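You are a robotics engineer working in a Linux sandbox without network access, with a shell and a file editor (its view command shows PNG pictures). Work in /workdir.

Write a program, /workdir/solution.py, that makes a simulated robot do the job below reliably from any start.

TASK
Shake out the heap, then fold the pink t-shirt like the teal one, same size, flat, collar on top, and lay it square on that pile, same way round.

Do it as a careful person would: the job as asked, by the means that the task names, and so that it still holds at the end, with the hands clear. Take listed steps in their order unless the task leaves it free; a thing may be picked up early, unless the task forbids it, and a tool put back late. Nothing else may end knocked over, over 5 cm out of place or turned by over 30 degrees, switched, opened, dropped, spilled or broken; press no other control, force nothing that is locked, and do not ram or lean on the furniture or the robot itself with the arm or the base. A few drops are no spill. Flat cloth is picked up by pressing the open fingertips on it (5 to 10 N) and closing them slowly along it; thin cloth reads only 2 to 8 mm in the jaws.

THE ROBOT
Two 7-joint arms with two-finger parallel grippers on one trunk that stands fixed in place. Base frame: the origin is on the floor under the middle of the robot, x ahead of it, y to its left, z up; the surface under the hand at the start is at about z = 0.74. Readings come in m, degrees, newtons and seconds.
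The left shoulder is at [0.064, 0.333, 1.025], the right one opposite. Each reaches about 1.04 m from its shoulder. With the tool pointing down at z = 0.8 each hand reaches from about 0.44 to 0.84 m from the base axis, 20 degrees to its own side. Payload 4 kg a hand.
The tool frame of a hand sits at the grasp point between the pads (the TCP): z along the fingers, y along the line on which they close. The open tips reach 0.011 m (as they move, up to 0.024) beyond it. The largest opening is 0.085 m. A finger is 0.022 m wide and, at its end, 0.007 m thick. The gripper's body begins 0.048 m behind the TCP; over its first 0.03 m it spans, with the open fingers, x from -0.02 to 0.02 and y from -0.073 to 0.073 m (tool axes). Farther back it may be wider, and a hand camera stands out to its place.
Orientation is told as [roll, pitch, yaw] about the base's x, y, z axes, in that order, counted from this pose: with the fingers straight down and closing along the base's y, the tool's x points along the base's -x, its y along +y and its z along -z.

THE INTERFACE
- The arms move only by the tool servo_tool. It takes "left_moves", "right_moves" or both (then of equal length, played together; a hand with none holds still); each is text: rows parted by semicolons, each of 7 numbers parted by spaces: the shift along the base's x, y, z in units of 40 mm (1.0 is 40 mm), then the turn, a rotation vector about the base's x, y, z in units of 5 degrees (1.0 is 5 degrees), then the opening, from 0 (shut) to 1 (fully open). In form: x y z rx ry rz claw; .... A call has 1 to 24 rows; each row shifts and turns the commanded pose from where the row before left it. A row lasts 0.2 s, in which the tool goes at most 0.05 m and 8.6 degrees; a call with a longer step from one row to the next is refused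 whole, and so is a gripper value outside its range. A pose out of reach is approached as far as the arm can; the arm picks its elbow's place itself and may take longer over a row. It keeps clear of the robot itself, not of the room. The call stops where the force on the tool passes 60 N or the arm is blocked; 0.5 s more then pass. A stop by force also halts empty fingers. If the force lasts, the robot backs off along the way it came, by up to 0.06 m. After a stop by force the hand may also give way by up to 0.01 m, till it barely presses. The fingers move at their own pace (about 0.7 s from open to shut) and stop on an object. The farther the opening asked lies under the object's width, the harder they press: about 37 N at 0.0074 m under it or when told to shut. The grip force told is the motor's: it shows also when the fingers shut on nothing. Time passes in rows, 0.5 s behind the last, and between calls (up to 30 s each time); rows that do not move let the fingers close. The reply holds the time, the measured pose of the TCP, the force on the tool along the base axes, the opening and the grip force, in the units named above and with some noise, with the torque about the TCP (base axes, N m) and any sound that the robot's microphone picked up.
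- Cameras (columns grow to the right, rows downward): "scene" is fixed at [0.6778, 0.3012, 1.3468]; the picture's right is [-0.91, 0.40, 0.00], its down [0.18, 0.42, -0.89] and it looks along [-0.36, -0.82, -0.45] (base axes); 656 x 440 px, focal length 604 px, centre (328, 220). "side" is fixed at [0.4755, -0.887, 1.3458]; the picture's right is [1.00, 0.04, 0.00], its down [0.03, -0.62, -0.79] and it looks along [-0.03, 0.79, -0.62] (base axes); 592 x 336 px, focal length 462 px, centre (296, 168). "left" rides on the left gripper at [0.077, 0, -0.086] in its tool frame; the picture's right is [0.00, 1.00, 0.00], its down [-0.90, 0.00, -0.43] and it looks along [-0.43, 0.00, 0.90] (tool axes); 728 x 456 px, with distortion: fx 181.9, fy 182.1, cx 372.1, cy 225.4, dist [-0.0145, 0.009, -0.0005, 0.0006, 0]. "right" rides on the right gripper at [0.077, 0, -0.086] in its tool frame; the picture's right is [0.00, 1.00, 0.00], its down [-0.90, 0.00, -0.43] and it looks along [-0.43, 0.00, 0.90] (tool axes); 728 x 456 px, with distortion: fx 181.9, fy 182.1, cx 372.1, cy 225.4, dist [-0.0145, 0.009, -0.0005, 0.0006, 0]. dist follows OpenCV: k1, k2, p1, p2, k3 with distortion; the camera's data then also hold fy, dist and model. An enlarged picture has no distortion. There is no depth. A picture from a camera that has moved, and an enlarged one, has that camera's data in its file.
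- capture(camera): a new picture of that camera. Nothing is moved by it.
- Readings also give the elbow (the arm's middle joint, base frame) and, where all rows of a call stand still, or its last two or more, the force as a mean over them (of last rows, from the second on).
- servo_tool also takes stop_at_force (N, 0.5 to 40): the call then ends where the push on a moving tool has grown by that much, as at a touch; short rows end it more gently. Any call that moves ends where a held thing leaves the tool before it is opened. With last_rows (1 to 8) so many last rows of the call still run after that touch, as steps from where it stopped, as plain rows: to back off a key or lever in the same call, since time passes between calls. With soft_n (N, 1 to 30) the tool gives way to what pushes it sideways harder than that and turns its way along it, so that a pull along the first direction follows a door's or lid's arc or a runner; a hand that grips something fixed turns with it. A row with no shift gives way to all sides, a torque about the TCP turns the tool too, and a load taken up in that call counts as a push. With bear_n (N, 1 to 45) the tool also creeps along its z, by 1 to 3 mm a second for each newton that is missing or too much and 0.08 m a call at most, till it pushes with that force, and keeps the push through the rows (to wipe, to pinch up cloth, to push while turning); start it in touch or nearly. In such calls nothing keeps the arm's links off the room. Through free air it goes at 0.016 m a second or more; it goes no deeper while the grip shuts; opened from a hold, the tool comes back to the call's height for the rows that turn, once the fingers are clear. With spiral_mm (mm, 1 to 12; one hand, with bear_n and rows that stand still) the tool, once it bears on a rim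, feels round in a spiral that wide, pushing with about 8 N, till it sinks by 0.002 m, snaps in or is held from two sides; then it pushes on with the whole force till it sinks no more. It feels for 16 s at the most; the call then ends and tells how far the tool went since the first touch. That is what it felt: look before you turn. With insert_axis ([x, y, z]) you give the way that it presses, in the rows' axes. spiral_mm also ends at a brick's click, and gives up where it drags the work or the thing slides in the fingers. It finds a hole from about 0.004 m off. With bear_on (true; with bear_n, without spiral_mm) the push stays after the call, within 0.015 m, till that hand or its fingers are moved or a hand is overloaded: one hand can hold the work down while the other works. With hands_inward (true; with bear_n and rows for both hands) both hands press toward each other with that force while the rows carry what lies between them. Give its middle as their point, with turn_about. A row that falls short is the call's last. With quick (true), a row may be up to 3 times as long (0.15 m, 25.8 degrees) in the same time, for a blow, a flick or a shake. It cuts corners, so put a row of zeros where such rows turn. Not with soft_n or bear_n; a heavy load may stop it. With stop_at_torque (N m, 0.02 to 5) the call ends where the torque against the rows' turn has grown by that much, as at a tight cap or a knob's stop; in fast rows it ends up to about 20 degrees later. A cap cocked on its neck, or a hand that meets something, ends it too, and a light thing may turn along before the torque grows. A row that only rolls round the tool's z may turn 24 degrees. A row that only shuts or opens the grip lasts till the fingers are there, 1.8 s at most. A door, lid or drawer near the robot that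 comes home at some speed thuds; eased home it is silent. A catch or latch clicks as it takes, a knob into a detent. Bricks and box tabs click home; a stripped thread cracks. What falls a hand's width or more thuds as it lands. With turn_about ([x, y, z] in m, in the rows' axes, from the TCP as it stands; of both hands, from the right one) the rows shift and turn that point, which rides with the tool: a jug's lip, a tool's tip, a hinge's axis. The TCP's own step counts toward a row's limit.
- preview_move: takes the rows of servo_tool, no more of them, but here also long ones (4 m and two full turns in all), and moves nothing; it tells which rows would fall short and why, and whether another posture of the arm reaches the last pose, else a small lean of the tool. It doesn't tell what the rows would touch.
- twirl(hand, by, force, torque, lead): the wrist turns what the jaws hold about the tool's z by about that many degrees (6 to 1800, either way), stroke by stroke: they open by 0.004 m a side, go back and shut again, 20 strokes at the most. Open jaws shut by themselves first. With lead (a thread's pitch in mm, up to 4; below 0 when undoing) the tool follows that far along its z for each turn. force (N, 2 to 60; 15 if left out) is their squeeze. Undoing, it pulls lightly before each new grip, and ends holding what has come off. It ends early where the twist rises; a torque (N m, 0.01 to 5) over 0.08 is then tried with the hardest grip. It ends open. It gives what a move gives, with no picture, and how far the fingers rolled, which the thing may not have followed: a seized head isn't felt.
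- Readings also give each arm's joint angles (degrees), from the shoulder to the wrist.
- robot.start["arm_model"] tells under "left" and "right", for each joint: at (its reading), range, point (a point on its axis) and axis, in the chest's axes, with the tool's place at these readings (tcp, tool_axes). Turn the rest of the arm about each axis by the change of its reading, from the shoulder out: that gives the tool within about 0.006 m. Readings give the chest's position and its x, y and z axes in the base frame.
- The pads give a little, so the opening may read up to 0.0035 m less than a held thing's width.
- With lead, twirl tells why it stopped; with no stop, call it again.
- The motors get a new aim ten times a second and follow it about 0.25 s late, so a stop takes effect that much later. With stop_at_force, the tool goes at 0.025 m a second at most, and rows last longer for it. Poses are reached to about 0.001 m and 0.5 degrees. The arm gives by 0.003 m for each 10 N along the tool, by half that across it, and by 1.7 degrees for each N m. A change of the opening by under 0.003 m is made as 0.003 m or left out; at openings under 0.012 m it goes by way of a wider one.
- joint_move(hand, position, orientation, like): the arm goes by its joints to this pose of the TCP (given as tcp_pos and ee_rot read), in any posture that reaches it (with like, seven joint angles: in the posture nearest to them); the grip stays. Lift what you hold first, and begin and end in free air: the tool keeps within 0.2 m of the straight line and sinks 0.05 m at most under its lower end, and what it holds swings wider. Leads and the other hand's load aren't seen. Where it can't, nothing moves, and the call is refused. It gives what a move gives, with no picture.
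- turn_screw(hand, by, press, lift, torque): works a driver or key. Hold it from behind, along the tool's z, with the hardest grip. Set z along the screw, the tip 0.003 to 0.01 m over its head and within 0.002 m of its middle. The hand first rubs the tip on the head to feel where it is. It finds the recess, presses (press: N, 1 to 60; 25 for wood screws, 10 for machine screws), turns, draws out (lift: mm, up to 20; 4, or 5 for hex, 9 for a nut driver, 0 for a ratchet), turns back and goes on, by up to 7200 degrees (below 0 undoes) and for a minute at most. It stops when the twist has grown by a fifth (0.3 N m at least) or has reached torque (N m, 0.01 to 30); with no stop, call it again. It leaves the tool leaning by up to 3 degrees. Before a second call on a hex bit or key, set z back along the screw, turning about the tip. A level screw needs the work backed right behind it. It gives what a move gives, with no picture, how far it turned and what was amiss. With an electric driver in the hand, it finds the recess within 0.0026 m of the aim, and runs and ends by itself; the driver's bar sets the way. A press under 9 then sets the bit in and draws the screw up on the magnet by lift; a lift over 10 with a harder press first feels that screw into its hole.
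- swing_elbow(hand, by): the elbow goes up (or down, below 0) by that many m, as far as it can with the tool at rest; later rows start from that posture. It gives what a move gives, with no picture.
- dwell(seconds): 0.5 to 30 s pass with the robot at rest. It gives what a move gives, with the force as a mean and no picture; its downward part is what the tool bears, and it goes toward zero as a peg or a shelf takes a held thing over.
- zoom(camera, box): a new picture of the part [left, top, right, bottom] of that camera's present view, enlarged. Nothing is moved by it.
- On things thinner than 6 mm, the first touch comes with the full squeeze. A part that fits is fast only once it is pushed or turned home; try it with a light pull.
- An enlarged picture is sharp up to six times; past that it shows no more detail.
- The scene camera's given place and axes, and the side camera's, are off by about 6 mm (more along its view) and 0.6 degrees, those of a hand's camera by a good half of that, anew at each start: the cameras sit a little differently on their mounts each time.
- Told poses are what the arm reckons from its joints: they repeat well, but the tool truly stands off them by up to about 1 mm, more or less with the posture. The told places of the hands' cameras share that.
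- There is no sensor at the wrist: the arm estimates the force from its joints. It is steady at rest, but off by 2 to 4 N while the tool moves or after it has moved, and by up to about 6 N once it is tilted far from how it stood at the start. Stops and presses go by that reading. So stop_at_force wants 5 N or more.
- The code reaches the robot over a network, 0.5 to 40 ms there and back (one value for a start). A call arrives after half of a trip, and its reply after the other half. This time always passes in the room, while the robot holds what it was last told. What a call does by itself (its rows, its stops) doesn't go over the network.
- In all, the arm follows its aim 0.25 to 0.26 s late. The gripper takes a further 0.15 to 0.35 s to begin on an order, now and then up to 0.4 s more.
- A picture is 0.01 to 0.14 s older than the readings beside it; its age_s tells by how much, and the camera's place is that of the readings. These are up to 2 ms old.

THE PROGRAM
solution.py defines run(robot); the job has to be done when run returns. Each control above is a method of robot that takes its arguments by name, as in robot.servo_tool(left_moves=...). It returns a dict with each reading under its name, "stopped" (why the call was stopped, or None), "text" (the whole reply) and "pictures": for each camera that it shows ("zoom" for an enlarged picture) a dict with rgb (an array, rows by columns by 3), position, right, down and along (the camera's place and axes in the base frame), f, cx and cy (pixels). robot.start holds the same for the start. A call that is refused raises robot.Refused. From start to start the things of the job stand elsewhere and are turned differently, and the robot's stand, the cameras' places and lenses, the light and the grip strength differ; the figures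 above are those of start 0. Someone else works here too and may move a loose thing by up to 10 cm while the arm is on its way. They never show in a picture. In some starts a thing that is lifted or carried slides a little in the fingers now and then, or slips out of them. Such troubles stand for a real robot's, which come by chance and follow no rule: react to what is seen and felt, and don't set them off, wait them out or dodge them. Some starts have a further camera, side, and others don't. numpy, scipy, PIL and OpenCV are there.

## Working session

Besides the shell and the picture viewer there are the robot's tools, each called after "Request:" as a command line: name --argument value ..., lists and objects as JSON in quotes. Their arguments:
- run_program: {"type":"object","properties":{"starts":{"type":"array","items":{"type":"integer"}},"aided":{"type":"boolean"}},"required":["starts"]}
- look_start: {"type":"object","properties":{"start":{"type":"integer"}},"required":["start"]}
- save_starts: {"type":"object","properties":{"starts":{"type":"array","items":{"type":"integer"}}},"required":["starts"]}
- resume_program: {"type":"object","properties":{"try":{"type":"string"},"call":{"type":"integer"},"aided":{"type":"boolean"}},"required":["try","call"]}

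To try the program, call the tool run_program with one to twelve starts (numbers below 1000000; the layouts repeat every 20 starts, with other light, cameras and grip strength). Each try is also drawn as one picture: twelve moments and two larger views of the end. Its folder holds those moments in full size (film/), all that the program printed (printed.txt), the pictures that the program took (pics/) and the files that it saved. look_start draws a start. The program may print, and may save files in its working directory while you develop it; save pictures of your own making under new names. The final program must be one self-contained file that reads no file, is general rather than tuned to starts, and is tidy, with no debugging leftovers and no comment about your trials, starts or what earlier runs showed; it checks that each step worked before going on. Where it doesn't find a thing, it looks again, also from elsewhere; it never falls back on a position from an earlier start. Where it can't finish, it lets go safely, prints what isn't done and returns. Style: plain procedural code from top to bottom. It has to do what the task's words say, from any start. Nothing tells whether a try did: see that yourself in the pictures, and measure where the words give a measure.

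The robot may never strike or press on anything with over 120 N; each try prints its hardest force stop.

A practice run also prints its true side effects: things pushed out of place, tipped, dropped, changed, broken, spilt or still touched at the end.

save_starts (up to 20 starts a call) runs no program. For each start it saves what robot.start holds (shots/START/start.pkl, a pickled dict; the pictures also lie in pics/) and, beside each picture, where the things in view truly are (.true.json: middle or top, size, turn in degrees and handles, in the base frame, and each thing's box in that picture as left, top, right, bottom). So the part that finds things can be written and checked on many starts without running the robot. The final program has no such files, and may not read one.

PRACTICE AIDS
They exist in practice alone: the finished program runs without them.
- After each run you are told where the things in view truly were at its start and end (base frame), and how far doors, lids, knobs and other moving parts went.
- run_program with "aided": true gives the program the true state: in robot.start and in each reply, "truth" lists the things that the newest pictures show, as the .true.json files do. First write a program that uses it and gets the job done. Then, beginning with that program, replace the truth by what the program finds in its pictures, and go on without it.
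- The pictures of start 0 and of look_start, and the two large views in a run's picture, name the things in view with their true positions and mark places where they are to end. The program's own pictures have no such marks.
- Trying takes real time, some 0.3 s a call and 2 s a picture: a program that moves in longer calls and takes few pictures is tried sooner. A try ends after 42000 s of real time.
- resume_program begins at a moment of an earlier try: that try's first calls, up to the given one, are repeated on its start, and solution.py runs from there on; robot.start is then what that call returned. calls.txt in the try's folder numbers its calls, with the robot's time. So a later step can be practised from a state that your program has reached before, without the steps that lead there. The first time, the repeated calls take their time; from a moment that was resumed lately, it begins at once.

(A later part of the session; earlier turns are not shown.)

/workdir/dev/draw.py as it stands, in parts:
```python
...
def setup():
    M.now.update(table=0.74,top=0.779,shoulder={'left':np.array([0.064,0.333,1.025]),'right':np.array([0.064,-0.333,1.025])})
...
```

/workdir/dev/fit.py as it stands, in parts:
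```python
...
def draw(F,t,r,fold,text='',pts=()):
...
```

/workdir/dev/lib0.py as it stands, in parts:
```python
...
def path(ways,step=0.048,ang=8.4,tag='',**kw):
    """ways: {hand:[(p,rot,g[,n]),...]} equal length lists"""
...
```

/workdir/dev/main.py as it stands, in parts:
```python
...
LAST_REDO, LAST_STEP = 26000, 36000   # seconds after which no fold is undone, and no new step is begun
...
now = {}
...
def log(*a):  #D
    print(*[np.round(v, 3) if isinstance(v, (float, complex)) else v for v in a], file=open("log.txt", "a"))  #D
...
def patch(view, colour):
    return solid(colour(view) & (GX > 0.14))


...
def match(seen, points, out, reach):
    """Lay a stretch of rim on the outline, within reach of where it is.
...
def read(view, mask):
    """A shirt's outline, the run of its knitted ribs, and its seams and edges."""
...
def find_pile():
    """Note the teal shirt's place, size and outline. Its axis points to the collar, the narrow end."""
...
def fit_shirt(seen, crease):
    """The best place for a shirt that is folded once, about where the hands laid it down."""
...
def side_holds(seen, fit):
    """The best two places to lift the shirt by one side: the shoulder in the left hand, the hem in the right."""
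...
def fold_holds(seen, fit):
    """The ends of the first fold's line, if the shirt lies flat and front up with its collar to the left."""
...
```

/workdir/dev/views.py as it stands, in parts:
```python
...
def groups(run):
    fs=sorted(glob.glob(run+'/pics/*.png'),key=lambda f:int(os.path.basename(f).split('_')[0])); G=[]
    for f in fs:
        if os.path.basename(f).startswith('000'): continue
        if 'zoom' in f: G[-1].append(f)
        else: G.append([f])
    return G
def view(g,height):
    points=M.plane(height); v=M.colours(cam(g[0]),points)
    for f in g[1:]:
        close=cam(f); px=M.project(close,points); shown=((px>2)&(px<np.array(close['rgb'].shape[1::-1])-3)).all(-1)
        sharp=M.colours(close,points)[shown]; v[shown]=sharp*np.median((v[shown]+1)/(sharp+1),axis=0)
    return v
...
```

View /workdir/view/a.png

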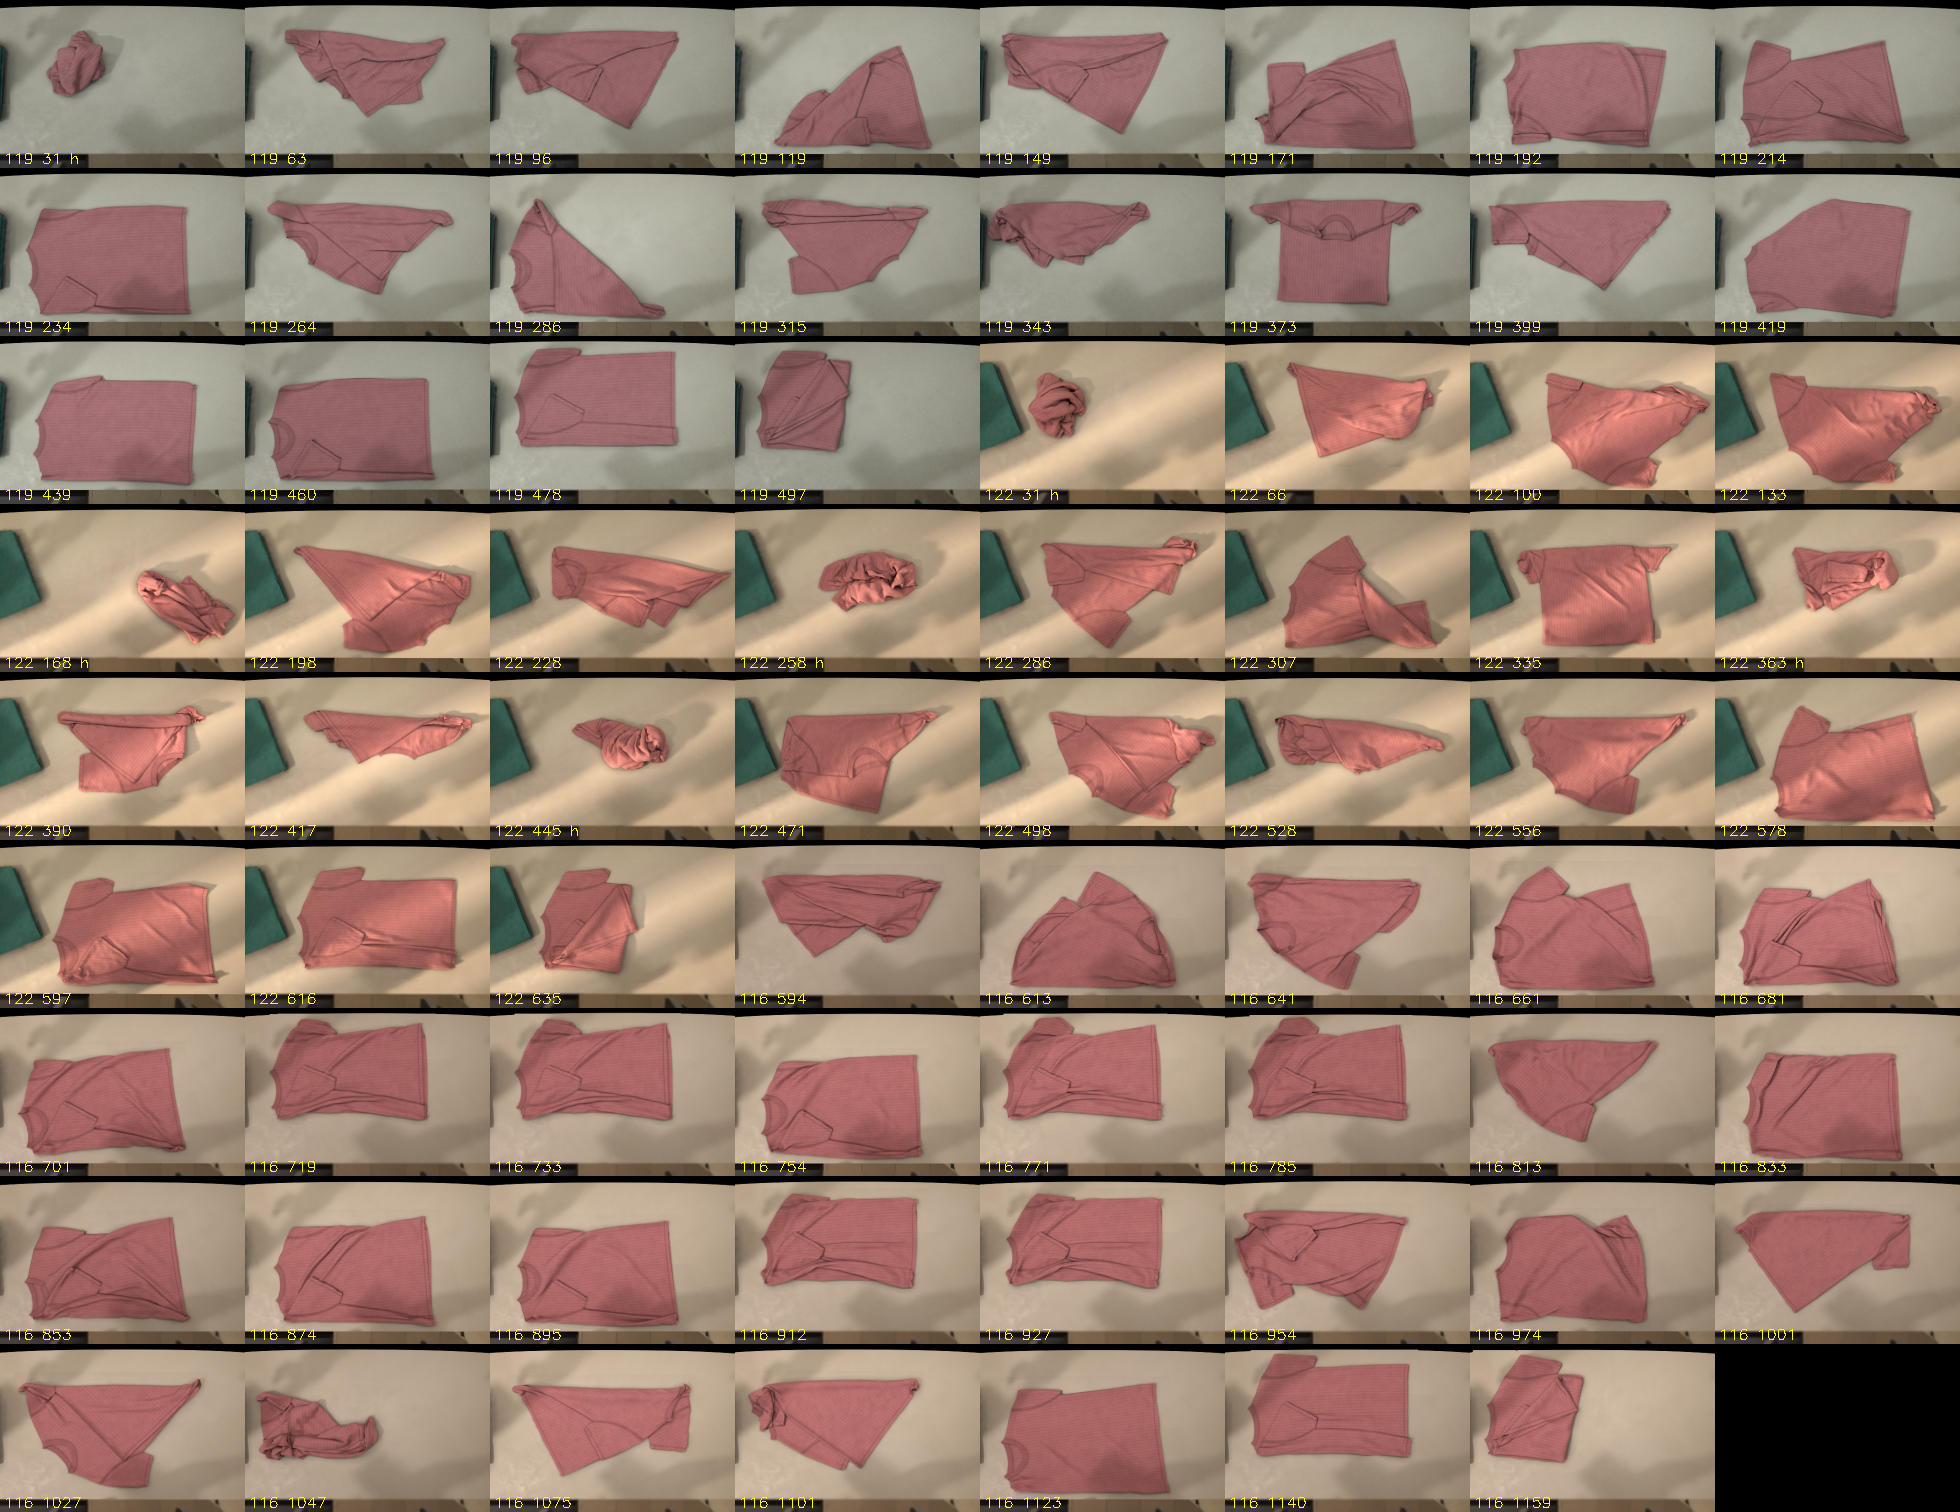

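```bash
cd /workdir; cat > /tmp/fs.py <<'E'
import sys,glob,os; sys.path.insert(0,'/workdir/dev')
import views,draw,numpy as np,t1
import main as M
M.log=lambda *a:None; M.keep=lambda *a,**k:None; draw.setup()
for r,ks in (('runs/025_start119',(171,192,214,234,419,439,460)),('runs/025_start116',(661,681,701,754,833,853,874,895,974,1123))):
    G=views.groups(r); P=[g for g in G if len(g)==2 and 'left' in g[0]][1]; pv=views.view(P,0.763); M.plan_view=lambda *a,**k: pv; M.find_pile(); M.now['turns']=1
    for g in G:
        k=int(os.path.basename(g[0]).split('_')[0])
        if k in ks:
            v=views.view(g,0.745); s=M.read(v,M.patch(v,M.is_pink)); fit=M.fit_shirt(s,(0.255-0.3j,1+0j))
            print(r[-3:],k,round(fit['score'],2),'fold',M.fold_holds(s,fit) is not None,'side',M.side_holds(s,fit) is not None)
E
python3 /tmp/fs.py; python3 - <<'E'
import re,glob
for f in sorted(glob.glob('/workdir/runs/02[34]*/log.txt')):
    s='';sc=''
    for l in open(f):
        m=re.match(r"  fit .*?'score': (?:np.float\d+\()?([-\d.]+)",l)
        if m: sc=m[1][:4]
        m=re.match(r"  kept \d+_(tip|hem|side|fold_side|half)",l)
        if m: s+=f" {m[1][0]}{sc if m[1]!='half' else '!'}"
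    print(f[14:25],s)
E
```

```text
119 171 1.15 fold False side True
119 192 1.55 fold False side True
119 214 2.2 fold False side True
119 234 2.32 fold False side True
119 419 1.82 fold False side True
119 439 2.13 fold False side True
119 460 2.21 fold True side True
116 661 1.37 fold False side True
116 681 1.55 fold False side True
116 701 1.95 fold True side True
116 754 2.12 fold True side True
116 833 1.82 fold False side True
116 853 1.83 fold True side True
116 874 1.96 fold False side True
116 895 2.05 fold True side True
116 974 1.3 fold False side False
116 1123 2.22 fold True side True
023_start48  t0 t0.88 s1.56 f2.05 h! s1.24
023_start49  t0 t0 h1.44 t0.59 s2.09 s2.33 f2.24 h!
023_start50  t0 h1.16 s1.68 f2.13 h! h1.39
023_start51  t0 s1.00 s2.03 f2.12 h! s1.05
023_start52  t0 t0 t0.29 t0.64 s1.19 t0.65 t0.88
023_start53  t0 t0 t0.82 h1.81 s0.96 h1.07 t0.92
023_start54  t0 t0.47 t0.87 h1.92 s1.59 s1.57 s2.21 f2.19 h!
023_start55  t0 t0.75 s1.50 s2.12 f2.09 h! h1.26
023_start56  t0 t0 t0.26 t0.41 t0.52 t0.63
023_start57  t0 t0.21 h2.08 t-0.0 t0.06 t0.36
023_start58  t0 t0 t0.79 t0.42 s1.64 f2.09 h!
023_start59  t0 t0 t0 h1.26 s1.86 f2.09 h! t0
024_start60  t0 t0.51 t0 h1.72 s2.11 f1.72 h! f1.74 h!
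024_start61  t0 t0.94 t1.58 h2.03 s1.43 f1.68 h! s2.10 f1.98 h!
024_start62  t0 t0.82 t0 h1.24 s1.37 t0.47 s1.00 t0.25 h1.63
024_start63  t0 t0.27 s2.06 s1.87 f2.17 h!
024_start64  t0 h1.02 s1.28 f2.09 h!
024_start65  t0 s1.00 h1.07 t0.13 s1.78 s2.05 f2.27 h!
024_start66  t0 t0 s1.36 s2.24 f2.29 h!
024_start67  t0 t0 t0.25 s1.53 s1.91 f2.34 h!
024_start68  t0 t0 s1.96 s1.68 s2.23 s2.20 f2.24 h!
024_start69  t0 t0.55 s1.85 s2.09 f2.37 h!
024_start70  t0 h0.98 s2.07 s1.98 f2.14 h!
024_start71  t0 s1.15 s1.67 f1.95 h!
```

```bash
cd /workdir; ls dev; wc -l dev/main.py; grep -n "creased\|LAST_STEP\|LAST_REDO\|turns\"\]" dev/main.py; diff dev/main_r8.py dev/main.py
```

```text
__pycache__
brief.sh
clean.py
cost.py
draw.py
final.py
final_B.py
fit.py
flap.py
j.sh
j2.py
j2.sh
j3.py
j4.py
j5.py
kin.py
lays.py
leftp.py
lib0.py
lib1.py
logs.py
main.py
main_r1.py
main_r2.py
main_r3.py
main_r4.py
main_r5.py
main_r6.py
main_r7.py
main_r8.py
mock.py
mock0.py
mosaic.py
pinches.py
pp.py
replay.py
res.py
res1.py
see.py
seq.py
sheet.py
slant.py
slant2.py
t1.py
t2.py
t3.py
t4.py
t5.py
t6.py
t7.py
t8.py
t9.py
tagpics.py
tips.py
tips2.py
tips3.py
tips4.py
tips5.py
true.py
util.py
views.py
1293 dev/main.py
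25:LAST_REDO, LAST_STEP = 26000, 36000   # seconds after which no fold is undone, and no new step is begun
744:        repeat = 1.2 if now["turns"] and side != open_side(fit) else 0
976:            if pair and now["turns"] < 4:
978:                now["turns"] += 1
986:    now["turns"] = 0
1212:            "creased": (seen["dark"][chest] > 0.025).mean() if chest.any() else 1}
1220:              "it is creased": lie["creased"] > 0.019 - margin}
1273:                faults = inspect(np.interp(time.time() - began, [0, LAST_REDO], [0.009, 0.001]))
1274:                if not faults or time.time() - began > LAST_REDO:
1277:            if time.time() - began > LAST_STEP:
261c261
<     """Height of a surface, by touching it with the shut fingers."""
---
>     """Height of a surface, by a light touch of the shut fingers that a firmer push confirms."""
264,266c264,273
<     if not now["stopped"]:
<         move({hand: [way(xyz(spot, about - 0.02), rows=24)]}, stop_at_force=5, tag="feel")
<     height, touched = now[hand + "_tcp_pos"][2] - 0.024, now["stopped"]
---
>     height = None
>     for _ in range(6):
>         move({hand: [way(here(hand) - [0, 0, 0.0225], rows=12)]}, stop_at_force=5, tag="feel")
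>         if now["stopped"]:
>             touch = now[hand + "_tcp_pos"][2]
>             move({hand: [way(here(hand) - [0, 0, 0.016], rows=8)]}, stop_at_force=10, tag="feel")
>             if now["stopped"]:
>                 height = min(touch, now[hand + "_tcp_pos"][2] + 0.001) - 0.024
>         if height is not None or here(hand)[2] < about - 0.015:
>             break
269c276
<     if not touched:
---
>     if height is None:
1056c1063
<     short = np.clip(2 * (now["pile"]["length"] - 0.019) + BEND + beside(start, (collar, along)), 0.05, 0.08)
---
>     short = np.clip(2 * (now["pile"]["length"] - 0.022) + BEND + beside(start, (collar, along)), 0.05, 0.074)
1122a1130
>     The wider the collar's gap from the held edge, the farther the loose side hangs toward the collar's end.
1129a1138
>     lead = np.clip(0.009 + 0.6 * (width / 2 - gap), 0, 0.017)
1136,1137c1145,1146
<     move(together(hold(fold + loose, 0.006, width + loose + 0.005, *high_pose()),
<                   hold(fold + loose, 0.006, width + loose, *high_pose())), 0.06, tag="over pile")
---
>     move(together(hold(fold + loose, lead, width + loose + 0.005, *high_pose()),
>                   hold(fold + loose, lead, width + loose, *high_pose())), 0.06, tag="over pile")
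1139c1148
<     move(together(hold(fold, 0.006, width + 0.005, (-20, 22), (10, 0)), hold(fold, 0.006, width, (-20, 22), (10, 0))), tag="flap")
---
>     move(together(hold(fold, lead, width + 0.005, (-20, 22), (10, 0)), hold(fold, lead, width, (-20, 22), (10, 0))), tag="flap")
```

```bash
cd /workdir; sed -n 1,60p dev/main.py; echo ......; sed -n 940,1293p dev/main.py
```

```text
"""Shake out the pink t-shirt, fold it like the teal one and lay it on that pile.

Places on the table are complex numbers, x + iy in the base frame. Places on the shirt are
complex too: the way up from the hem + i times the way out from the middle.
"""
import time

import cv2
import numpy as np
from scipy.spatial.transform import Rotation
import os, traceback, pickle  #D

cv2.setNumThreads(1)
np.set_printoptions(precision=3, suppress=True, linewidth=200)  #D

HANDS = ("left", "right")
LOOK = {"left": ([0.44, 0.0, 1.17], [26, 25, -38, 56, 20, 102, -57]),
        "right": ([0.42, -0.62, 1.22], [-47, 24, -20, 42, 9, 112, 32])}
TIP = 0.02            # cloth is held this far beyond the TCP
WRIST = 0.33          # from there back to the wrist
REACH = 0.955         # from the shoulder to a place on the table
INSET = 0.018         # from a folded edge to where its ends are measured
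BEND = 0.058          # cloth that is taken up by a fold and by the fingers
RAISED = 0.003        # the edges of a shirt on the pile look this much farther out than they are
LAST_REDO, LAST_STEP = 26000, 36000   # seconds after which no fold is undone, and no new step is begun

RES, X0, Y0, NX, NY = 0.002, 0.10, -1.36, 450, 830
GX, GY = np.meshgrid(X0 + RES * np.arange(NX), Y0 + RES * np.arange(NY), indexing="ij")
GRID = GX + 1j * GY

HEM, ARMPIT, CUFF, SLEEVE = 0.247j, 0.409 + 0.247j, 0.395 + 0.297j, 0.534 + 0.362j
SHOULDER, NECK, COLLAR, NAPE = 0.621 + 0.183j, 0.660 + 0.091j, 0.676 + 0.077j, 0.657 + 0j
OUTLINE = [0j, HEM, ARMPIT, CUFF, SLEEVE, SHOULDER, NECK, COLLAR, 0.66 + 0.04j, NAPE]
SHEET = 0.2 - 0.55j   # where a drawing of the shirt lies in the grid

now = {}


class Trouble(Exception):
    """A step did not go as planned."""


def log(*a):  #D
    print(*[np.round(v, 3) if isinstance(v, (float, complex)) else v for v in a], file=open("log.txt", "a"))  #D
def told(tag, hands):  #D
    t = time.time(); r = now  #D
    log(f"[{tag}] real {t - now['last']:.0f} sim {r['time']:.1f} (+{r['time'] - now['sim']:.1f})", r.get("stopped") or "", *[f"\n     {h[0]}:{r[h + '_tcp_pos']} F{r[h + '_ft_force']} w{r[h + '_grip_width']} g{r[h + '_gripper_force']} q{np.round(r[h + '_joint angles']).astype(int).tolist()} {np.round(now['aim'][h][3:6])}" for h in hands])  #D
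    now["last"], now["sim"] = t, r["time"]  #D
def truth(name="pink"):  #D
    t = now.get("truth") or []  #D
    return next((x for x in (t["things"] if isinstance(t, dict) else t) if name in x["name"]), {})  #D
def late(limit):  #D
    if time.time() - now["t0"] > limit: raise TimeoutError("late")  #D
def variant(*options, by=1):  #D
    return options[now["id"] // by % len(options)]  #D
def keep(tag, seen, fit=None, spots=()):  #D
    now["kept"] += 1; name = f"{now['kept']:02d}_{tag}"  #D
    im = np.clip(seen["view"], 0, 255).astype(np.uint8)  #D
    cv2.imwrite(f"v{name}.png", im[..., ::-1]); pickle.dump((fit, spots, truth(), now.get("crease")), open(f"v{name}.pkl", "wb"))  #D
    log("  kept", name, "area", seen["mask"].sum() * RES ** 2, {k: v for k, v in truth().items() if k != "box"})  #D
......
                  abreast(far - 0.15, y, span, 0.30, -65, 35), *down, abreast(x, y, span, 0.02, -85, 5)), 0.13, tag="swing")
    check_hold(HANDS)
    let_go({h: -1 for h in HANDS})
    now["crease"] = x + 1j * y, 1 + 0j


def hold_on_pile():
    """A place near the collar's end where the shirt covers the pile, if it does."""
    to_lookouts()
    follow_pile(0.006)
    inside = np.minimum(depth_in(glance("left", now["top"] + 0.006, is_pink)), on_pile(GRID) - 0.015)
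    spots = GRID[inside > 0.022]
    if len(spots):
        local = (spots - now["pile"]["middle"]) / now["pile"]["axis"]
        return spots[(local.real - abs(local.imag)).argmax()]
    return None


def open_further():
    """One step toward a flat shirt. Returns the holds for the first fold once it is flat."""
    crease = now["crease"]
    spot = None if crease else hold_on_pile()
    if spot is not None:
        late(10300)  #D
        length = hang_up(spot, -now["pile"]["axis"], now["top"] + 0.004)
    else:
        seen = look_at_shirt(flat=bool(crease))
        fit = fit_shirt(seen, crease) if crease else {"score": 0}
        log("  fit", fit)  #D
        doubt = 9
        if fit["score"] > 0.95:
            pair = fold_holds(seen, fit)
            if pair:
                keep("fold_side", seen, fit, [p[0] for p in pair])  #D
                return pair
            pair = side_holds(seen, fit)
            if pair and now["turns"] < 4:
                keep("side", seen, fit, [p[0] for p in pair]); late(9000)  #D
                now["turns"] += 1
                return lay_by_side(pair, False)
            doubt, spot, _ = min(hem_holds(seen, fit, 1) + hem_holds(seen, fit, -1), key=lambda hold: hold[0])
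            inward = -at(seen["out"], spot)
        if doubt > 2.2:
            spot, inward = best_tip(seen, crease)
        keep("tip" if doubt > 2.2 else "hem", seen, fit if crease else None, [spot]); late(8000)  #D
        length = hang_up(spot, inward)
    now["turns"] = 0
    log("  length", length)  #D
    return lay_bundle(length) if length < 0.58 else spread_by_ends(length)


def put_down():
    """Lower whatever is held to the table beside the pile, let go, and draw the hands back."""
    full = [h for h in HANDS if now["aim"][h][6] == 0 and holds(h)]
    spots = {"left": 0.44 + 1j * (free_y() - 0.08), "right": 0.52 + 1j * (free_y() - 0.45)}
    steps = [{h: [way(grip=0.8)]} for h in HANDS if h not in full]
    steps += [{h: [way(here(h) + [0, 0.2 * k, max(now["table"] + 0.3 - here(h)[2], 0)])]}
              for h, k in (("right", -1), ("left", 1)) if h not in full]
    if full:
        steps += [{h: [way(here(h) + [0, 0, 0.1 * (here(h)[2] < now["table"] + 0.25)]), aloft(h, spots[h], 0.3, 30)] for h in full},
                  {h: [aloft(h, spots[h], 0.08, 15)] for h in full},
                  {h: [way(grip=0.9)] for h in full}]
        steps += [{h: [aloft(h, spots[h], 0.3)]} for h in full[::-1]]
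    for ways in steps:
        try:
            move(ways, 0.1, tag="put down")
        except Trouble as trouble:
            print("While letting go:", trouble)


# ---------------------------------------------------------------- folding

def near_edge(seen, guess):
    """The straight edge that lies near the guessed crease: its two ends and the way inward from it."""
    spots = (GRID[seen["mask"]] - guess[0]) / guess[1]
    spots = spots[abs(spots.real) < 0.07]
    if len(spots) < 1000 or np.ptp(spots.imag) < 0.2:
        raise Trouble("the folded edge is not where it was laid")
    low, high = np.percentile(spots.imag, [1, 99])
    columns = np.arange(low + 0.03, high - 0.03, 0.01)
    front = np.array([spots.real[abs(spots.imag - y) < 0.004].min(initial=0.07) for y in columns])
    off = abs(front - np.polyval(np.polyfit(columns, front, 1), columns))
    slant, shift = np.polyfit(columns[off <= np.percentile(off, 70)], front[off <= np.percentile(off, 70)], 1)
    inward = unit(1 - 1j * slant)
    local = (spots - shift) / inward
    strip = local.imag[abs(local.real - INSET) < 0.003]
    return [guess[0] + guess[1] * (shift + inward * 1j * v) for v in (strip.max(), strip.min())], guess[1] * inward


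def collar_beside(seen, end, along, inward):
    """The point of the folded edge that is level with the collar's tips, and how far the collar's middle lies from it."""
    due = now["pile"]["width"] / 2 - 0.012
    share, origin, axis = find_collar(seen, end + due * inward - top_edge(due - INSET).real * along, along)
    tips = (origin + axis * COLLAR.real - end) / along
    log("  collar", share, tips, degrees(axis / along), "true", beside(complex(*truth().get("neck", [0, 0])[:2]), (end, inward)))  #D
    if share < 0.4 or abs(abs(tips.imag) - due) > 0.033:
        raise Trouble("the collar does not lie in the middle")
    return end + tips.real * along, abs(tips.imag)


def follow_collar(lower):
    """Note where the lower layer has slid to: place = shift + turn * place before."""
    seen = outline(glance("left", now["table"] + 0.005, is_pink))
    share, more, twist = match(seen, lower["shift"] + lower["turn"] * lower["rim"], lower["turn"] * lower["out"], 0.07)
    if share < 0.5:
        raise Trouble("the collar is lost from view")
    lower.update(shift=more + twist * lower["shift"], turn=twist * lower["turn"])
    log("  slid", share, lower["shift"] + (lower["turn"] - 1) * lower["left"], degrees(lower["turn"])); keep("hover", dict(seen, view=now["glance"]), None, list((lower["shift"] + lower["turn"] * lower["rim"])[::4]) + [lower["shift"] + lower["turn"] * lower["left"]])  #D


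def fold_in_half(collar, hem, inward):
    """Carry the hem over toward the collar, following the lower layer as it slides.

    Returns how far short of the collar's tips the hem was put down, and where the folded edge then lies.
    """
    along = unit(collar - hem)
    points, out = rim_of(outline(glance("left", now["table"] + 0.005, is_pink)))
    ahead, inside = beside(points, (collar, along)), beside(points, (collar, inward))
    marks = (ahead > -0.055 - 0.3 * inside) & (points.real < 0.79)
    lower = {"rim": points[marks], "out": out[marks], "shift": 0, "turn": 1}
    lower["left"] = collar  #D
    start = pinch({"right": (hem + 0.015 * along + 0.016 * inward, degrees(inward), along)}, 0.38)["right"]
    snap("right", "end held")  #D
    short = np.clip(2 * (now["pile"]["length"] - 0.022) + BEND + beside(start, (collar, along)), 0.05, 0.074)
    end = collar - short * along + 0.023 * inward
    heading = now["aim"]["right"][3]

    def on_arc(share, aside, height):
        spot = start + (end - start) * share + aside * inward
        return way(xyz(lower["shift"] + lower["turn"] * spot, now["table"] + height), heading + degrees(lower["turn"]), 0)

    for stage in (((0.05, 0.01, 0.10), (0.25, 0.04, 0.19), (0.5, 0.07, 0.23), (0.7, 0.06, 0.20), (0.86, 0.035, 0.15)),
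                  ((0.96, 0.01, 0.08), (1, 0, 0.035)), ((1, 0, 0.017),)):
        follow_collar(lower)
        move({"right": [on_arc(*point) for point in stage]}, 0.07, tag="carry")
        snap("scene", "carry")  #D
    log("  NOTE short", short)  #D
    check_hold(["right"])
    spot = complex(*here("right")[:2])
    move({"right": [way(grip=0.3), way(here("right") + xyz(0.06 * along, -0.002), rows=3), way(here("right") + xyz(0.065 * along, 0.15))]}, 0.08, tag="sweep")
    return short, (spot - 0.023 * inward, lower["turn"] * inward)


def hold_edge(centre, direction, span, height, leans, tilts):
    """Waypoints for both hands on a level edge, the left one ahead in that direction."""
    return [way(xyz(centre + k * span / 2 * direction, height), degrees(direction), tilt, lean)
            for k, tilt, lean in zip((1, -1), tilts, leans)]


def high_pose():
    """Leans and tilts of the hands high over the pile, where the left one must stay under the shelf."""
    return (-45, 20), (np.interp(now["pile"]["middle"].real, [0.46, 0.58], [20, 58]), 16)


def lift_package(short, edge):
    """Lift the half-folded shirt by its folded edge.

    Returns the hands' span, how far their middle lies toward the collar, and the collar's gap from that edge.
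    """
    seen = look_at_shirt()
    (left, right), inward = near_edge(seen, edge)
    along = unit(left - right)
    keep("lift", seen, None, [edge[0], left, right]); snap("scene", "half done")  #D
    collar, gap = collar_beside(seen, left, along, inward)
    length = abs(collar - right)
    log("  package: length", length, "short", short, "spot", beside(edge[0], (collar, along)), "hem off", beside(edge[0], (right, inward)))  #D
    if not -0.04 < length - now["pile"]["length"] < 0.022:
        raise Trouble("the half fold is in the wrong place")
    spots = list(pinch({"left": (collar - (short - 0.006) * along + 0.017 * inward, degrees(along) - 12, inward),
                        "right": (right + 0.033 * along + 0.017 * inward, degrees(along), along)},
                       0.6, now["table"] + 0.002, lean=-6).values())
    span, centre = abs(spots[0] - spots[1]), np.mean(spots)
    ahead = beside(centre, ((collar + right) / 2, along))
    pile, table = now["pile"], now["table"]
    high = table + SLEEVE.imag + pile["width"] / 2 + 0.07
    move(together(hold_edge(centre + 0.05 * inward, along, span, table + 0.15, (0, 0), (-10, 0)),
                  hold_edge(centre + 0.08 * inward, along, span, high, (-30, -30), (-35, 0)),
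                  hold_edge(centre + 0.02 * inward, along, span, high - 0.03, (-30, -30), (-35, 0)),
                  hold_edge(centre + 0.09 * inward, along, span, high, (-30, -30), (-35, 0))), 0.1, tag="lift")
    snaps("lifted")  #D
    move(together(hold_edge((centre + pile["middle"]) / 2 + 0.04, unit(along + pile["axis"]), span, high, (-50, -10), (20, 22))), 0.08, tag="turn")
    check_hold(HANDS)
    follow_pile(0.025)
    return span, ahead, gap


def lay_on_pile(span, ahead, gap):
    """Lay the hanging shirt on the pile in a zigzag: first its loose side, then the front over that.

    The shirt hangs aslant from the hands, so each of them has its own way across the pile.
    The wider the collar's gap from the held edge, the farther the loose side hangs toward the collar's end.
    """
    pile, top = now["pile"], now["top"]
    axis, width = pile["axis"], pile["width"]
    across, middle = -1j * axis, pile["middle"] + axis * (ahead - 0.002)
    fold = np.array([0.008, -0.035]) - width / 2
    held = np.array([np.clip((gap - width / 2) / 2, -0.008, 0.008) - 0.036, -0.044]) + width / 2
    loose = SLEEVE.imag - width / 2
    lead = np.clip(0.009 + 0.6 * (width / 2 - gap), 0, 0.017)
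    log("  lay", span, ahead, gap)  #D

    def hold(out, forward, height, leans, tilts):
        direction = unit(span * axis + (out[0] - out[1]) * across)
        return hold_edge(middle + forward * axis + across * out.mean(), direction, span, top + height, leans, tilts)

    move(together(hold(fold + loose, lead, width + loose + 0.005, *high_pose()),
                  hold(fold + loose, lead, width + loose, *high_pose())), 0.06, tag="over pile")
    snaps("over pile")  #D
    move(together(hold(fold, lead, width + 0.005, (-20, 22), (10, 0)), hold(fold, lead, width, (-20, 22), (10, 0))), tag="flap")
    snaps("flap")  #D
    move(together(hold(held, 0, 0.028, (3, 14), (0, 0))), tag="panel")
    snaps("panel")  #D
    check_hold(HANDS)
    now["laid"] = True
    let_go({h: across for h in HANDS}, 0.45)
    smooth_top()


def smooth_top():
    """Press the shut fingertips lightly on the laid shirt and stroke its top layer toward the side that was held."""
    middle, axis = now["pile"]["middle"], now["pile"]["axis"]

    def passing(ahead, height):
        return [way(xyz(middle + axis * (along - 1j * (0.085 + ahead)), now["top"] + height), degrees(axis), tilt, 0, 0)
                for along, tilt in ((0.07, -12), (-0.12, 12))]

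    move(together(passing(-0.005, 0.2), passing(-0.005, 0.06)), 0.1, tag="smooth over")
    move(together(passing(0, 0.014)), stop_at_force=12, tag="smooth down")
    low = max(here(h)[2] for h in HANDS) - now["top"]
    move(together(passing(0.02, low), passing(0.03, low + 0.026), passing(0.03, 0.2)), 0.06, tag="smooth up")


def fold_and_lay():
    """From the first fold on."""
    seen = look_at_shirt()
    (left, right), inward = near_edge(seen, now["crease"])
    keep("half", seen, None, [left, right])  #D
    collar, _ = collar_beside(seen, left, unit(left - right), inward)
    log("  first fold: length", abs(collar - right))  #D
    if abs(abs(collar - right) - COLLAR.real) > 0.04:
        raise Trouble("the first fold is not straight")
    lay_on_pile(*lift_package(*fold_in_half(collar, right, inward)))


# ---------------------------------------------------------------- checking the result

def extents(spots):
    """At the collar's end, at the other end, at the side that was held and at the loose side."""
    return np.array([spots.real.max(), -spots.real.min(), -spots.imag.min(), spots.imag.max()])


def bulge(spots):
    """How far the farthest of these places lies out beyond the usual line of their edge."""
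    rows = np.round(spots.imag / 0.008)
    return spots.real.max() - np.median([spots.real[rows == row].max() for row in np.unique(rows)])


def measure(seen):
    """The shirt as it lies on the pile: its edges against the pile's, its shape, its collar and its creases."""
    pile = now["pile"]
    middle, axis = pile["middle"], pile["axis"]
    body = (GRID[seen["mask"]] - middle) / axis
    below_shoulders = body[body.real < body.real.min() + pile["length"] - 0.04]
    _, _, length, width = rectangle(seen["mask"])
    _, shift, turn = match(seen, middle + axis * pile["rim"], axis * pile["out"], 0.04)
    share, origin, up = find_collar(seen, shift + turn * (middle + axis * (pile["length"] / 2 - COLLAR.real)), turn * axis)
    chest = (seen["depth"] > 0.02) & (((GRID - origin) / up).real < NAPE.real - 0.11)
    return {"edges": extents(body) - extents(pile["rim"]) - RAISED,
            "bulge": max(bulge(-body), bulge(1j * below_shoulders), bulge(-1j * below_shoulders)),
            "filled": len(body) * RES ** 2 / (length * width),
            "collar": share > 0.4 and neckline(seen, origin, up) > 0.7,
            "aside": ((origin + up * NAPE - middle) / axis).imag - body.imag.mean(),
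            "creased": (seen["dark"][chest] > 0.025).mean() if chest.any() else 1}


def faults_of(lie, margin):
    checks = {"it is not square on the pile": abs(lie["edges"]).max() > 0.025 - margin,
              "its size is off": abs(lie["edges"].reshape(2, 2).sum(1)).max() > 0.025 - margin,
              "a part sticks out": lie["bulge"] > 0.015 or lie["filled"] < 0.865,
              "the collar is not on top in the middle": not lie["collar"] or abs(lie["aside"]) > 0.025 - margin,
              "it is creased": lie["creased"] > 0.019 - margin}
    return [fault for fault, found in checks.items() if found]


def inspect(margin):
    """Look at the shirt on the pile, stroke it again where that can mend it, and return its faults."""
    for strokes_left in (2, 1, 0):
        to_lookouts()
        follow_pile(0.01)
        view = plan_view("left", now["top"] + 0.006, is_pink)
        lie = measure(read(view, patch(view, is_pink)))
        keep("result", read(view, patch(view, is_pink))); log("  result", lie)  #D
        faults = faults_of(lie, margin)
        print("On the pile: edges off by {:.0f}, {:.0f}, {:.0f} and {:.0f} mm,".format(*1000 * lie["edges"]),
              f"{1000 * lie['bulge']:.0f} mm sticking out, collar {1000 * lie['aside']:.0f} mm aside:", "; ".join(faults) or "neat")
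        mendable = (lie["collar"] and lie["aside"] > -0.008 and lie["bulge"] < 0.022
                    and abs(lie["edges"]).max() < 0.025 and lie["edges"][2] < 0.025 - margin)
        if not (faults and mendable and strokes_left):
            return faults
        smooth_top()


# ---------------------------------------------------------------- the job

def prepare():
    """Find the pile, and feel how high its top and the table are."""
    to_lookouts()
    find_pile()
    clear = -depth_in(glance("right", now["table"], is_pink))
    spot = max(0.42 - 1j * np.arange(0.6, 0.95, 0.05), key=lambda s: min(at(clear, s), 0.25))
    now["table"] = feel_height("right", spot, now["table"])
    now["top"] = feel_height("left", now["pile"]["middle"] - 0.05, now["table"] + 0.04)
    to_lookouts()
    find_pile()
    now["ready"] = True


def run(robot):
    began = time.time()
    now.clear()
    now.update(robot.start, robot=robot, table=0.74, top=0.78, ready=False, turns=0, crease=None, laid=False, avoid=[])
    now.update(t0=time.time(), last=time.time(), sim=now["time"], kept=0, id=int(os.path.basename(os.getcwd()).split("start")[-1].split("_")[0]))  #D
    chest = np.array(now["chest position"]), np.array(now["chest axes"])
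    now["shoulder"] = {h: chest[0] + np.array(now["arm_model"][h]["point"][1]) @ chest[1] for h in HANDS}
    now["aim"] = {h: np.array([0, 0, 0, 0, 0, 0, 1.0]) for h in HANDS}
    for hand in HANDS:
        resume(hand)
    for _ in range(70):
        faults = ["the shirt is not folded"]
        try:
            if not now["ready"]:
                prepare()
            if now["laid"]:
                faults = inspect(np.interp(time.time() - began, [0, LAST_REDO], [0.009, 0.001]))
                if not faults or time.time() - began > LAST_REDO:
                    break
                now["laid"] = False
            if time.time() - began > LAST_STEP:
                break
            pair = open_further()
            if pair:
                late(9500)  #D
                print("The shirt lies flat; folding it.")
                lay_by_side(pair, True)
                fold_and_lay()
        except (Trouble, ValueError) as trouble:
            print("Looking again, because", trouble)
            log("TROUBLE", trouble, traceback.format_exc())  #D
            if "pile" in now:
                put_down()
        except Exception:  #D
            print(traceback.format_exc()[-400:]); log(traceback.format_exc())  #D
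            break  #D
    print("Not done: " + "; ".join(faults) if faults else "Done.")
```

```bash
cd /workdir; python3 - <<'E'
s=open('dev/main.py').read()
def rep(a,b):
    global s
    assert s.count(a)==1,(a,s.count(a))
    s=s.replace(a,b)
rep('LAST_REDO, LAST_STEP = 26000, 36000','LAST_REDO, LAST_STEP = 21500, 29500')
rep('if pair and now["turns"] < 4:','if pair and now["turns"] < (6 if fit["score"] > 2 else 4):')
rep('lie["creased"] > 0.019 - margin}','lie["creased"] > 0.03 - 1.5 * margin}')
rep('''        mendable = (lie["collar"] and lie["aside"] > -0.008 and lie["bulge"] < 0.022
                    and abs(lie["edges"]).max() < 0.025 and lie["edges"][2] < 0.025 - margin)
        if not (faults and mendable and strokes_left):
''','''        mendable = (lie["collar"] and lie["aside"] > -0.008 and lie["bulge"] < 0.022
                    and abs(lie["edges"]).max() < 0.025 and lie["edges"][2] < (0.025 if faults else 0.021) - margin)
        if not ((faults or lie["creased"] > 0.012) and mendable and strokes_left):
''')
open('dev/main.py','w').write(s)
E
python3 dev/clean.py; md5sum solution.py; python3 -m pyflakes solution.py 2>&1 | head; sed -n 255,282p dev/main.py; cat dev/clean.py; grep -h "On the pile" runs/025*/printed.txt | head -60
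```

```text
418ba44e00bf1ad6ddb9aac0f4fa4407  solution.py
python3.13: No module named pyflakes
    """Both hands; first the one that is farther from its own side."""
    for hand in HANDS[::-1] if here("right")[1] > -0.3 else HANDS:
        to_lookout(hand)


def feel_height(hand, spot, about):
    """Height of a surface, by a light touch of the shut fingers that a firmer push confirms."""
    move({hand: [way(xyz(spot, about + 0.06), degrees(outward(hand, spot)), 0, 0, 0)]}, 0.1, tag="feel")
    move({hand: [way(xyz(spot, about + 0.025))]}, stop_at_force=6, tag="feel")
    height = None
    for _ in range(6):
        move({hand: [way(here(hand) - [0, 0, 0.0225], rows=12)]}, stop_at_force=5, tag="feel")
        if now["stopped"]:
            touch = now[hand + "_tcp_pos"][2]
            move({hand: [way(here(hand) - [0, 0, 0.016], rows=8)]}, stop_at_force=10, tag="feel")
            if now["stopped"]:
                height = min(touch, now[hand + "_tcp_pos"][2] + 0.001) - 0.024
        if height is not None or here(hand)[2] < about - 0.015:
            break
    log("  felt", height)  #D
    move({hand: [way(xyz(spot, about + 0.2))]}, 0.1, tag="feel")
    if height is None:
        raise Trouble("no surface where one was expected")
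    return height


def holds(hand):
    return now[hand + "_grip_width"] > 0.0006
import re
s=open('/workdir/dev/main.py').read()
s='\n'.join(l for l in s.split('\n') if not l.endswith('#D'))
s=re.sub(r', tag=f?"[^"]*"','',s)
s=re.sub(r'\n{4,}','\n\n\n',s)
open('/workdir/solution.py','w').write(s)
open('/workdir/dev/final.py','w').write(s)
On the pile: edges off by -5, 7, -5 and 9 mm, 18 mm sticking out, collar 18 mm aside: a part sticks out; it is creased
On the pile: edges off by -5, 7, -5 and 9 mm, 18 mm sticking out, collar 18 mm aside: a part sticks out; it is creased
On the pile: edges off by -5, 7, -5 and 9 mm, 18 mm sticking out, collar 18 mm aside: a part sticks out; it is creased
On the pile: edges off by -5, 1, 5 and -0 mm, 13 mm sticking out, collar 1 mm aside: neat
On the pile: edges off by -7, 1, 9 and -12 mm, 11 mm sticking out, collar 41 mm aside: the collar is not on top in the middle; it is creased
On the pile: edges off by -6, 2, 9 and -15 mm, 11 mm sticking out, collar 43 mm aside: the collar is not on top in the middle
On the pile: edges off by -6, 3, 9 and -17 mm, 10 mm sticking out, collar 44 mm aside: the collar is not on top in the middle
On the pile: edges off by 5, -0, 19 and -10 mm, 15 mm sticking out, collar 1 mm aside: neat
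On the pile: edges off by 3, 12, 3 and -2 mm, 17 mm sticking out, collar 2 mm aside: a part sticks out
On the pile: edges off by 1, 12, 7 and -8 mm, 11 mm sticking out, collar -5 mm aside: neat
On the pile: edges off by 15, 35, -5 and 1 mm, 27 mm sticking out, collar -18 mm aside: it is not square on the pile; its size is off; a part sticks out
On the pile: edges off by 16, 12, 16 and 4 mm, 15 mm sticking out, collar 16 mm aside: its size is off; a part sticks out; it is creased
On the pile: edges off by 15, 14, 22 and -2 mm, 15 mm sticking out, collar 10 mm aside: its size is off; a part sticks out; it is creased
On the pile: edges off by 13, 14, 23 and -9 mm, 14 mm sticking out, collar 2 mm aside: it is not square on the pile; its size is off
On the pile: edges off by -0, 21, -1 and 1 mm, 18 mm sticking out, collar 9 mm aside: a part sticks out
On the pile: edges off by -1, 23, 1 and -5 mm, 17 mm sticking out, collar 3 mm aside: a part sticks out
On the pile: edges off by -1, 23, 3 and -10 mm, 14 mm sticking out, collar -3 mm aside: neat
On the pile: edges off by -3, 15, 14 and -1 mm, 14 mm sticking out, collar 8 mm aside: neat
On the pile: edges off by 22, 9, -6 and 18 mm, 31 mm sticking out, collar -22 mm aside: it is not square on the pile; its size is off; a part sticks out; the collar is not on top in the middle
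On the pile: edges off by 20, -13, 12 and -10 mm, 8 mm sticking out, collar 12 mm aside: it is creased
On the pile: edges off by 22, -10, 11 and -14 mm, 7 mm sticking out, collar 8 mm aside: neat
On the pile: edges off by -3, 12, 9 and -3 mm, 15 mm sticking out, collar 1 mm aside: a part sticks out
On the pile: edges off by -1, 14, 17 and -11 mm, 13 mm sticking out, collar -4 mm aside: neat
On the pile: edges off by 17, 1, -8 and 14 mm, 9 mm sticking out, collar 23 mm aside: its size is off; a part sticks out; the collar is not on top in the middle; it is creased
On the pile: edges off by 15, 1, -6 and 11 mm, 10 mm sticking out, collar 20 mm aside: a part sticks out; the collar is not on top in the middle; it is creased
On the pile: edges off by 13, 2, 1 and 5 mm, 9 mm sticking out, collar 13 mm aside: a part sticks out
On the pile: edges off by 11, 24, -8 and 2 mm, 18 mm sticking out, collar -2 mm aside: it is not square on the pile; its size is off; a part sticks out
On the pile: edges off by 13, 26, -5 and -4 mm, 15 mm sticking out, collar -7 mm aside: it is not square on the pile; its size is off
On the pile: edges off by 7, 5, -9 and -1 mm, 11 mm sticking out, collar 1 mm aside: it is creased
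On the pile: edges off by 3, 7, -6 and -5 mm, 11 mm sticking out, collar -0 mm aside: it is creased
On the pile: edges off by 3, 7, -3 and -7 mm, 13 mm sticking out, collar -11 mm aside: it is creased
On the pile: edges off by 6, 24, -3 and 4 mm, 23 mm sticking out, collar 11 mm aside: it is not square on the pile; its size is off; a part sticks out
On the pile: edges off by 2, -3, 5 and -7 mm, 6 mm sticking out, collar 5 mm aside: neat
On the pile: edges off by 7, 9, 11 and -7 mm, 13 mm sticking out, collar 9 mm aside: neat
On the pile: edges off by 9, 16, 12 and -5 mm, 20 mm sticking out, collar 4 mm aside: its size is off; a part sticks out; it is creased
On the pile: edges off by 9, 16, 16 and -9 mm, 19 mm sticking out, collar -3 mm aside: its size is off; a part sticks out
On the pile: edges off by 8, 18, 19 and -12 mm, 20 mm sticking out, collar -9 mm aside: its size is off; a part sticks out
On the pile: edges off by 5, -14, 6 and 2 mm, 13 mm sticking out, collar -14 mm aside: neat
```

```bash
cd /workdir; nproc; (time MOD=final FORCE=1 LIM=215 timeout 400 python3 dev/mock.py 17 flatR) 2>&1 | tail -30
```

```text
2
pile ((0.578+0.038j), np.complex128(0.9993908270190958+0.03489949670250097j))
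  t=20 UPR left [ 0.48 -0.02  1.19] [ -1.   2. -44.  97.   9.  35. -10.]
  t=28 UPR right [ 0.54 -0.49  1.5 ] [-34.   2. -15.  45.   0.  75.   0.]
  t=29 UPR right [ 0.41 -0.47  1.53] [-36. -22.  -3.  72. -14.  58.  10.]
  t=33 UPR right [ 0.49 -0.45  1.6 ] [-38.  -2. -16.  37.  -9.  75.   5.]
  t=40 UPR left [ 0.25 -0.21  1.27] [ 57.   3. -13.  83.  -1.  45.   2.]
The shirt lies flat; folding it.
  t=163 SHELF left [0.62 0.29 1.39]
On the pile: edges off by -19, -4, -2 and 4 mm, 8 mm sticking out, collar 24 mm aside: it is not square on the pile; its size is off; the collar is not on top in the middle
  t=178 UPR left [0.35 0.3  1.2 ] [-21.  -5. -23.  84.  -2.  96.  -3.]
  t=185 UPR right [ 0.59 -0.24  1.3 ] [-27.  -4. -32.  87.  -8.  42.   7.]
  t=186 UPR right [ 0.57 -0.31  1.38] [-31.  -8. -26.  80. -11.  48.   8.]
  t=190 UPR left [ 0.48 -0.02  1.19] [ -1.   2. -44.  97.   9.  35. -10.]
  t=193 UPR right [ 0.41 -0.47  1.53] [-40. -22.  -4.  72. -18.  59.  13.]
  t=196 UPR right [ 0.51 -0.48  1.5 ] [-44.  -6. -18.  58. -10.  64.   7.]
  t=207 UPR left [ 0.48 -0.02  1.19] [ -1.   2. -44.  97.   9.  35. -10.]
  t=214 UPR right [ 0.52 -0.49  1.39] [-33.   2. -14.  56.   0.  79.   1.]
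late
T 215.56815484115083 real 158.89356184005737

real	2m40.954s
user	2m57.854s
sys	0m0.886s
```

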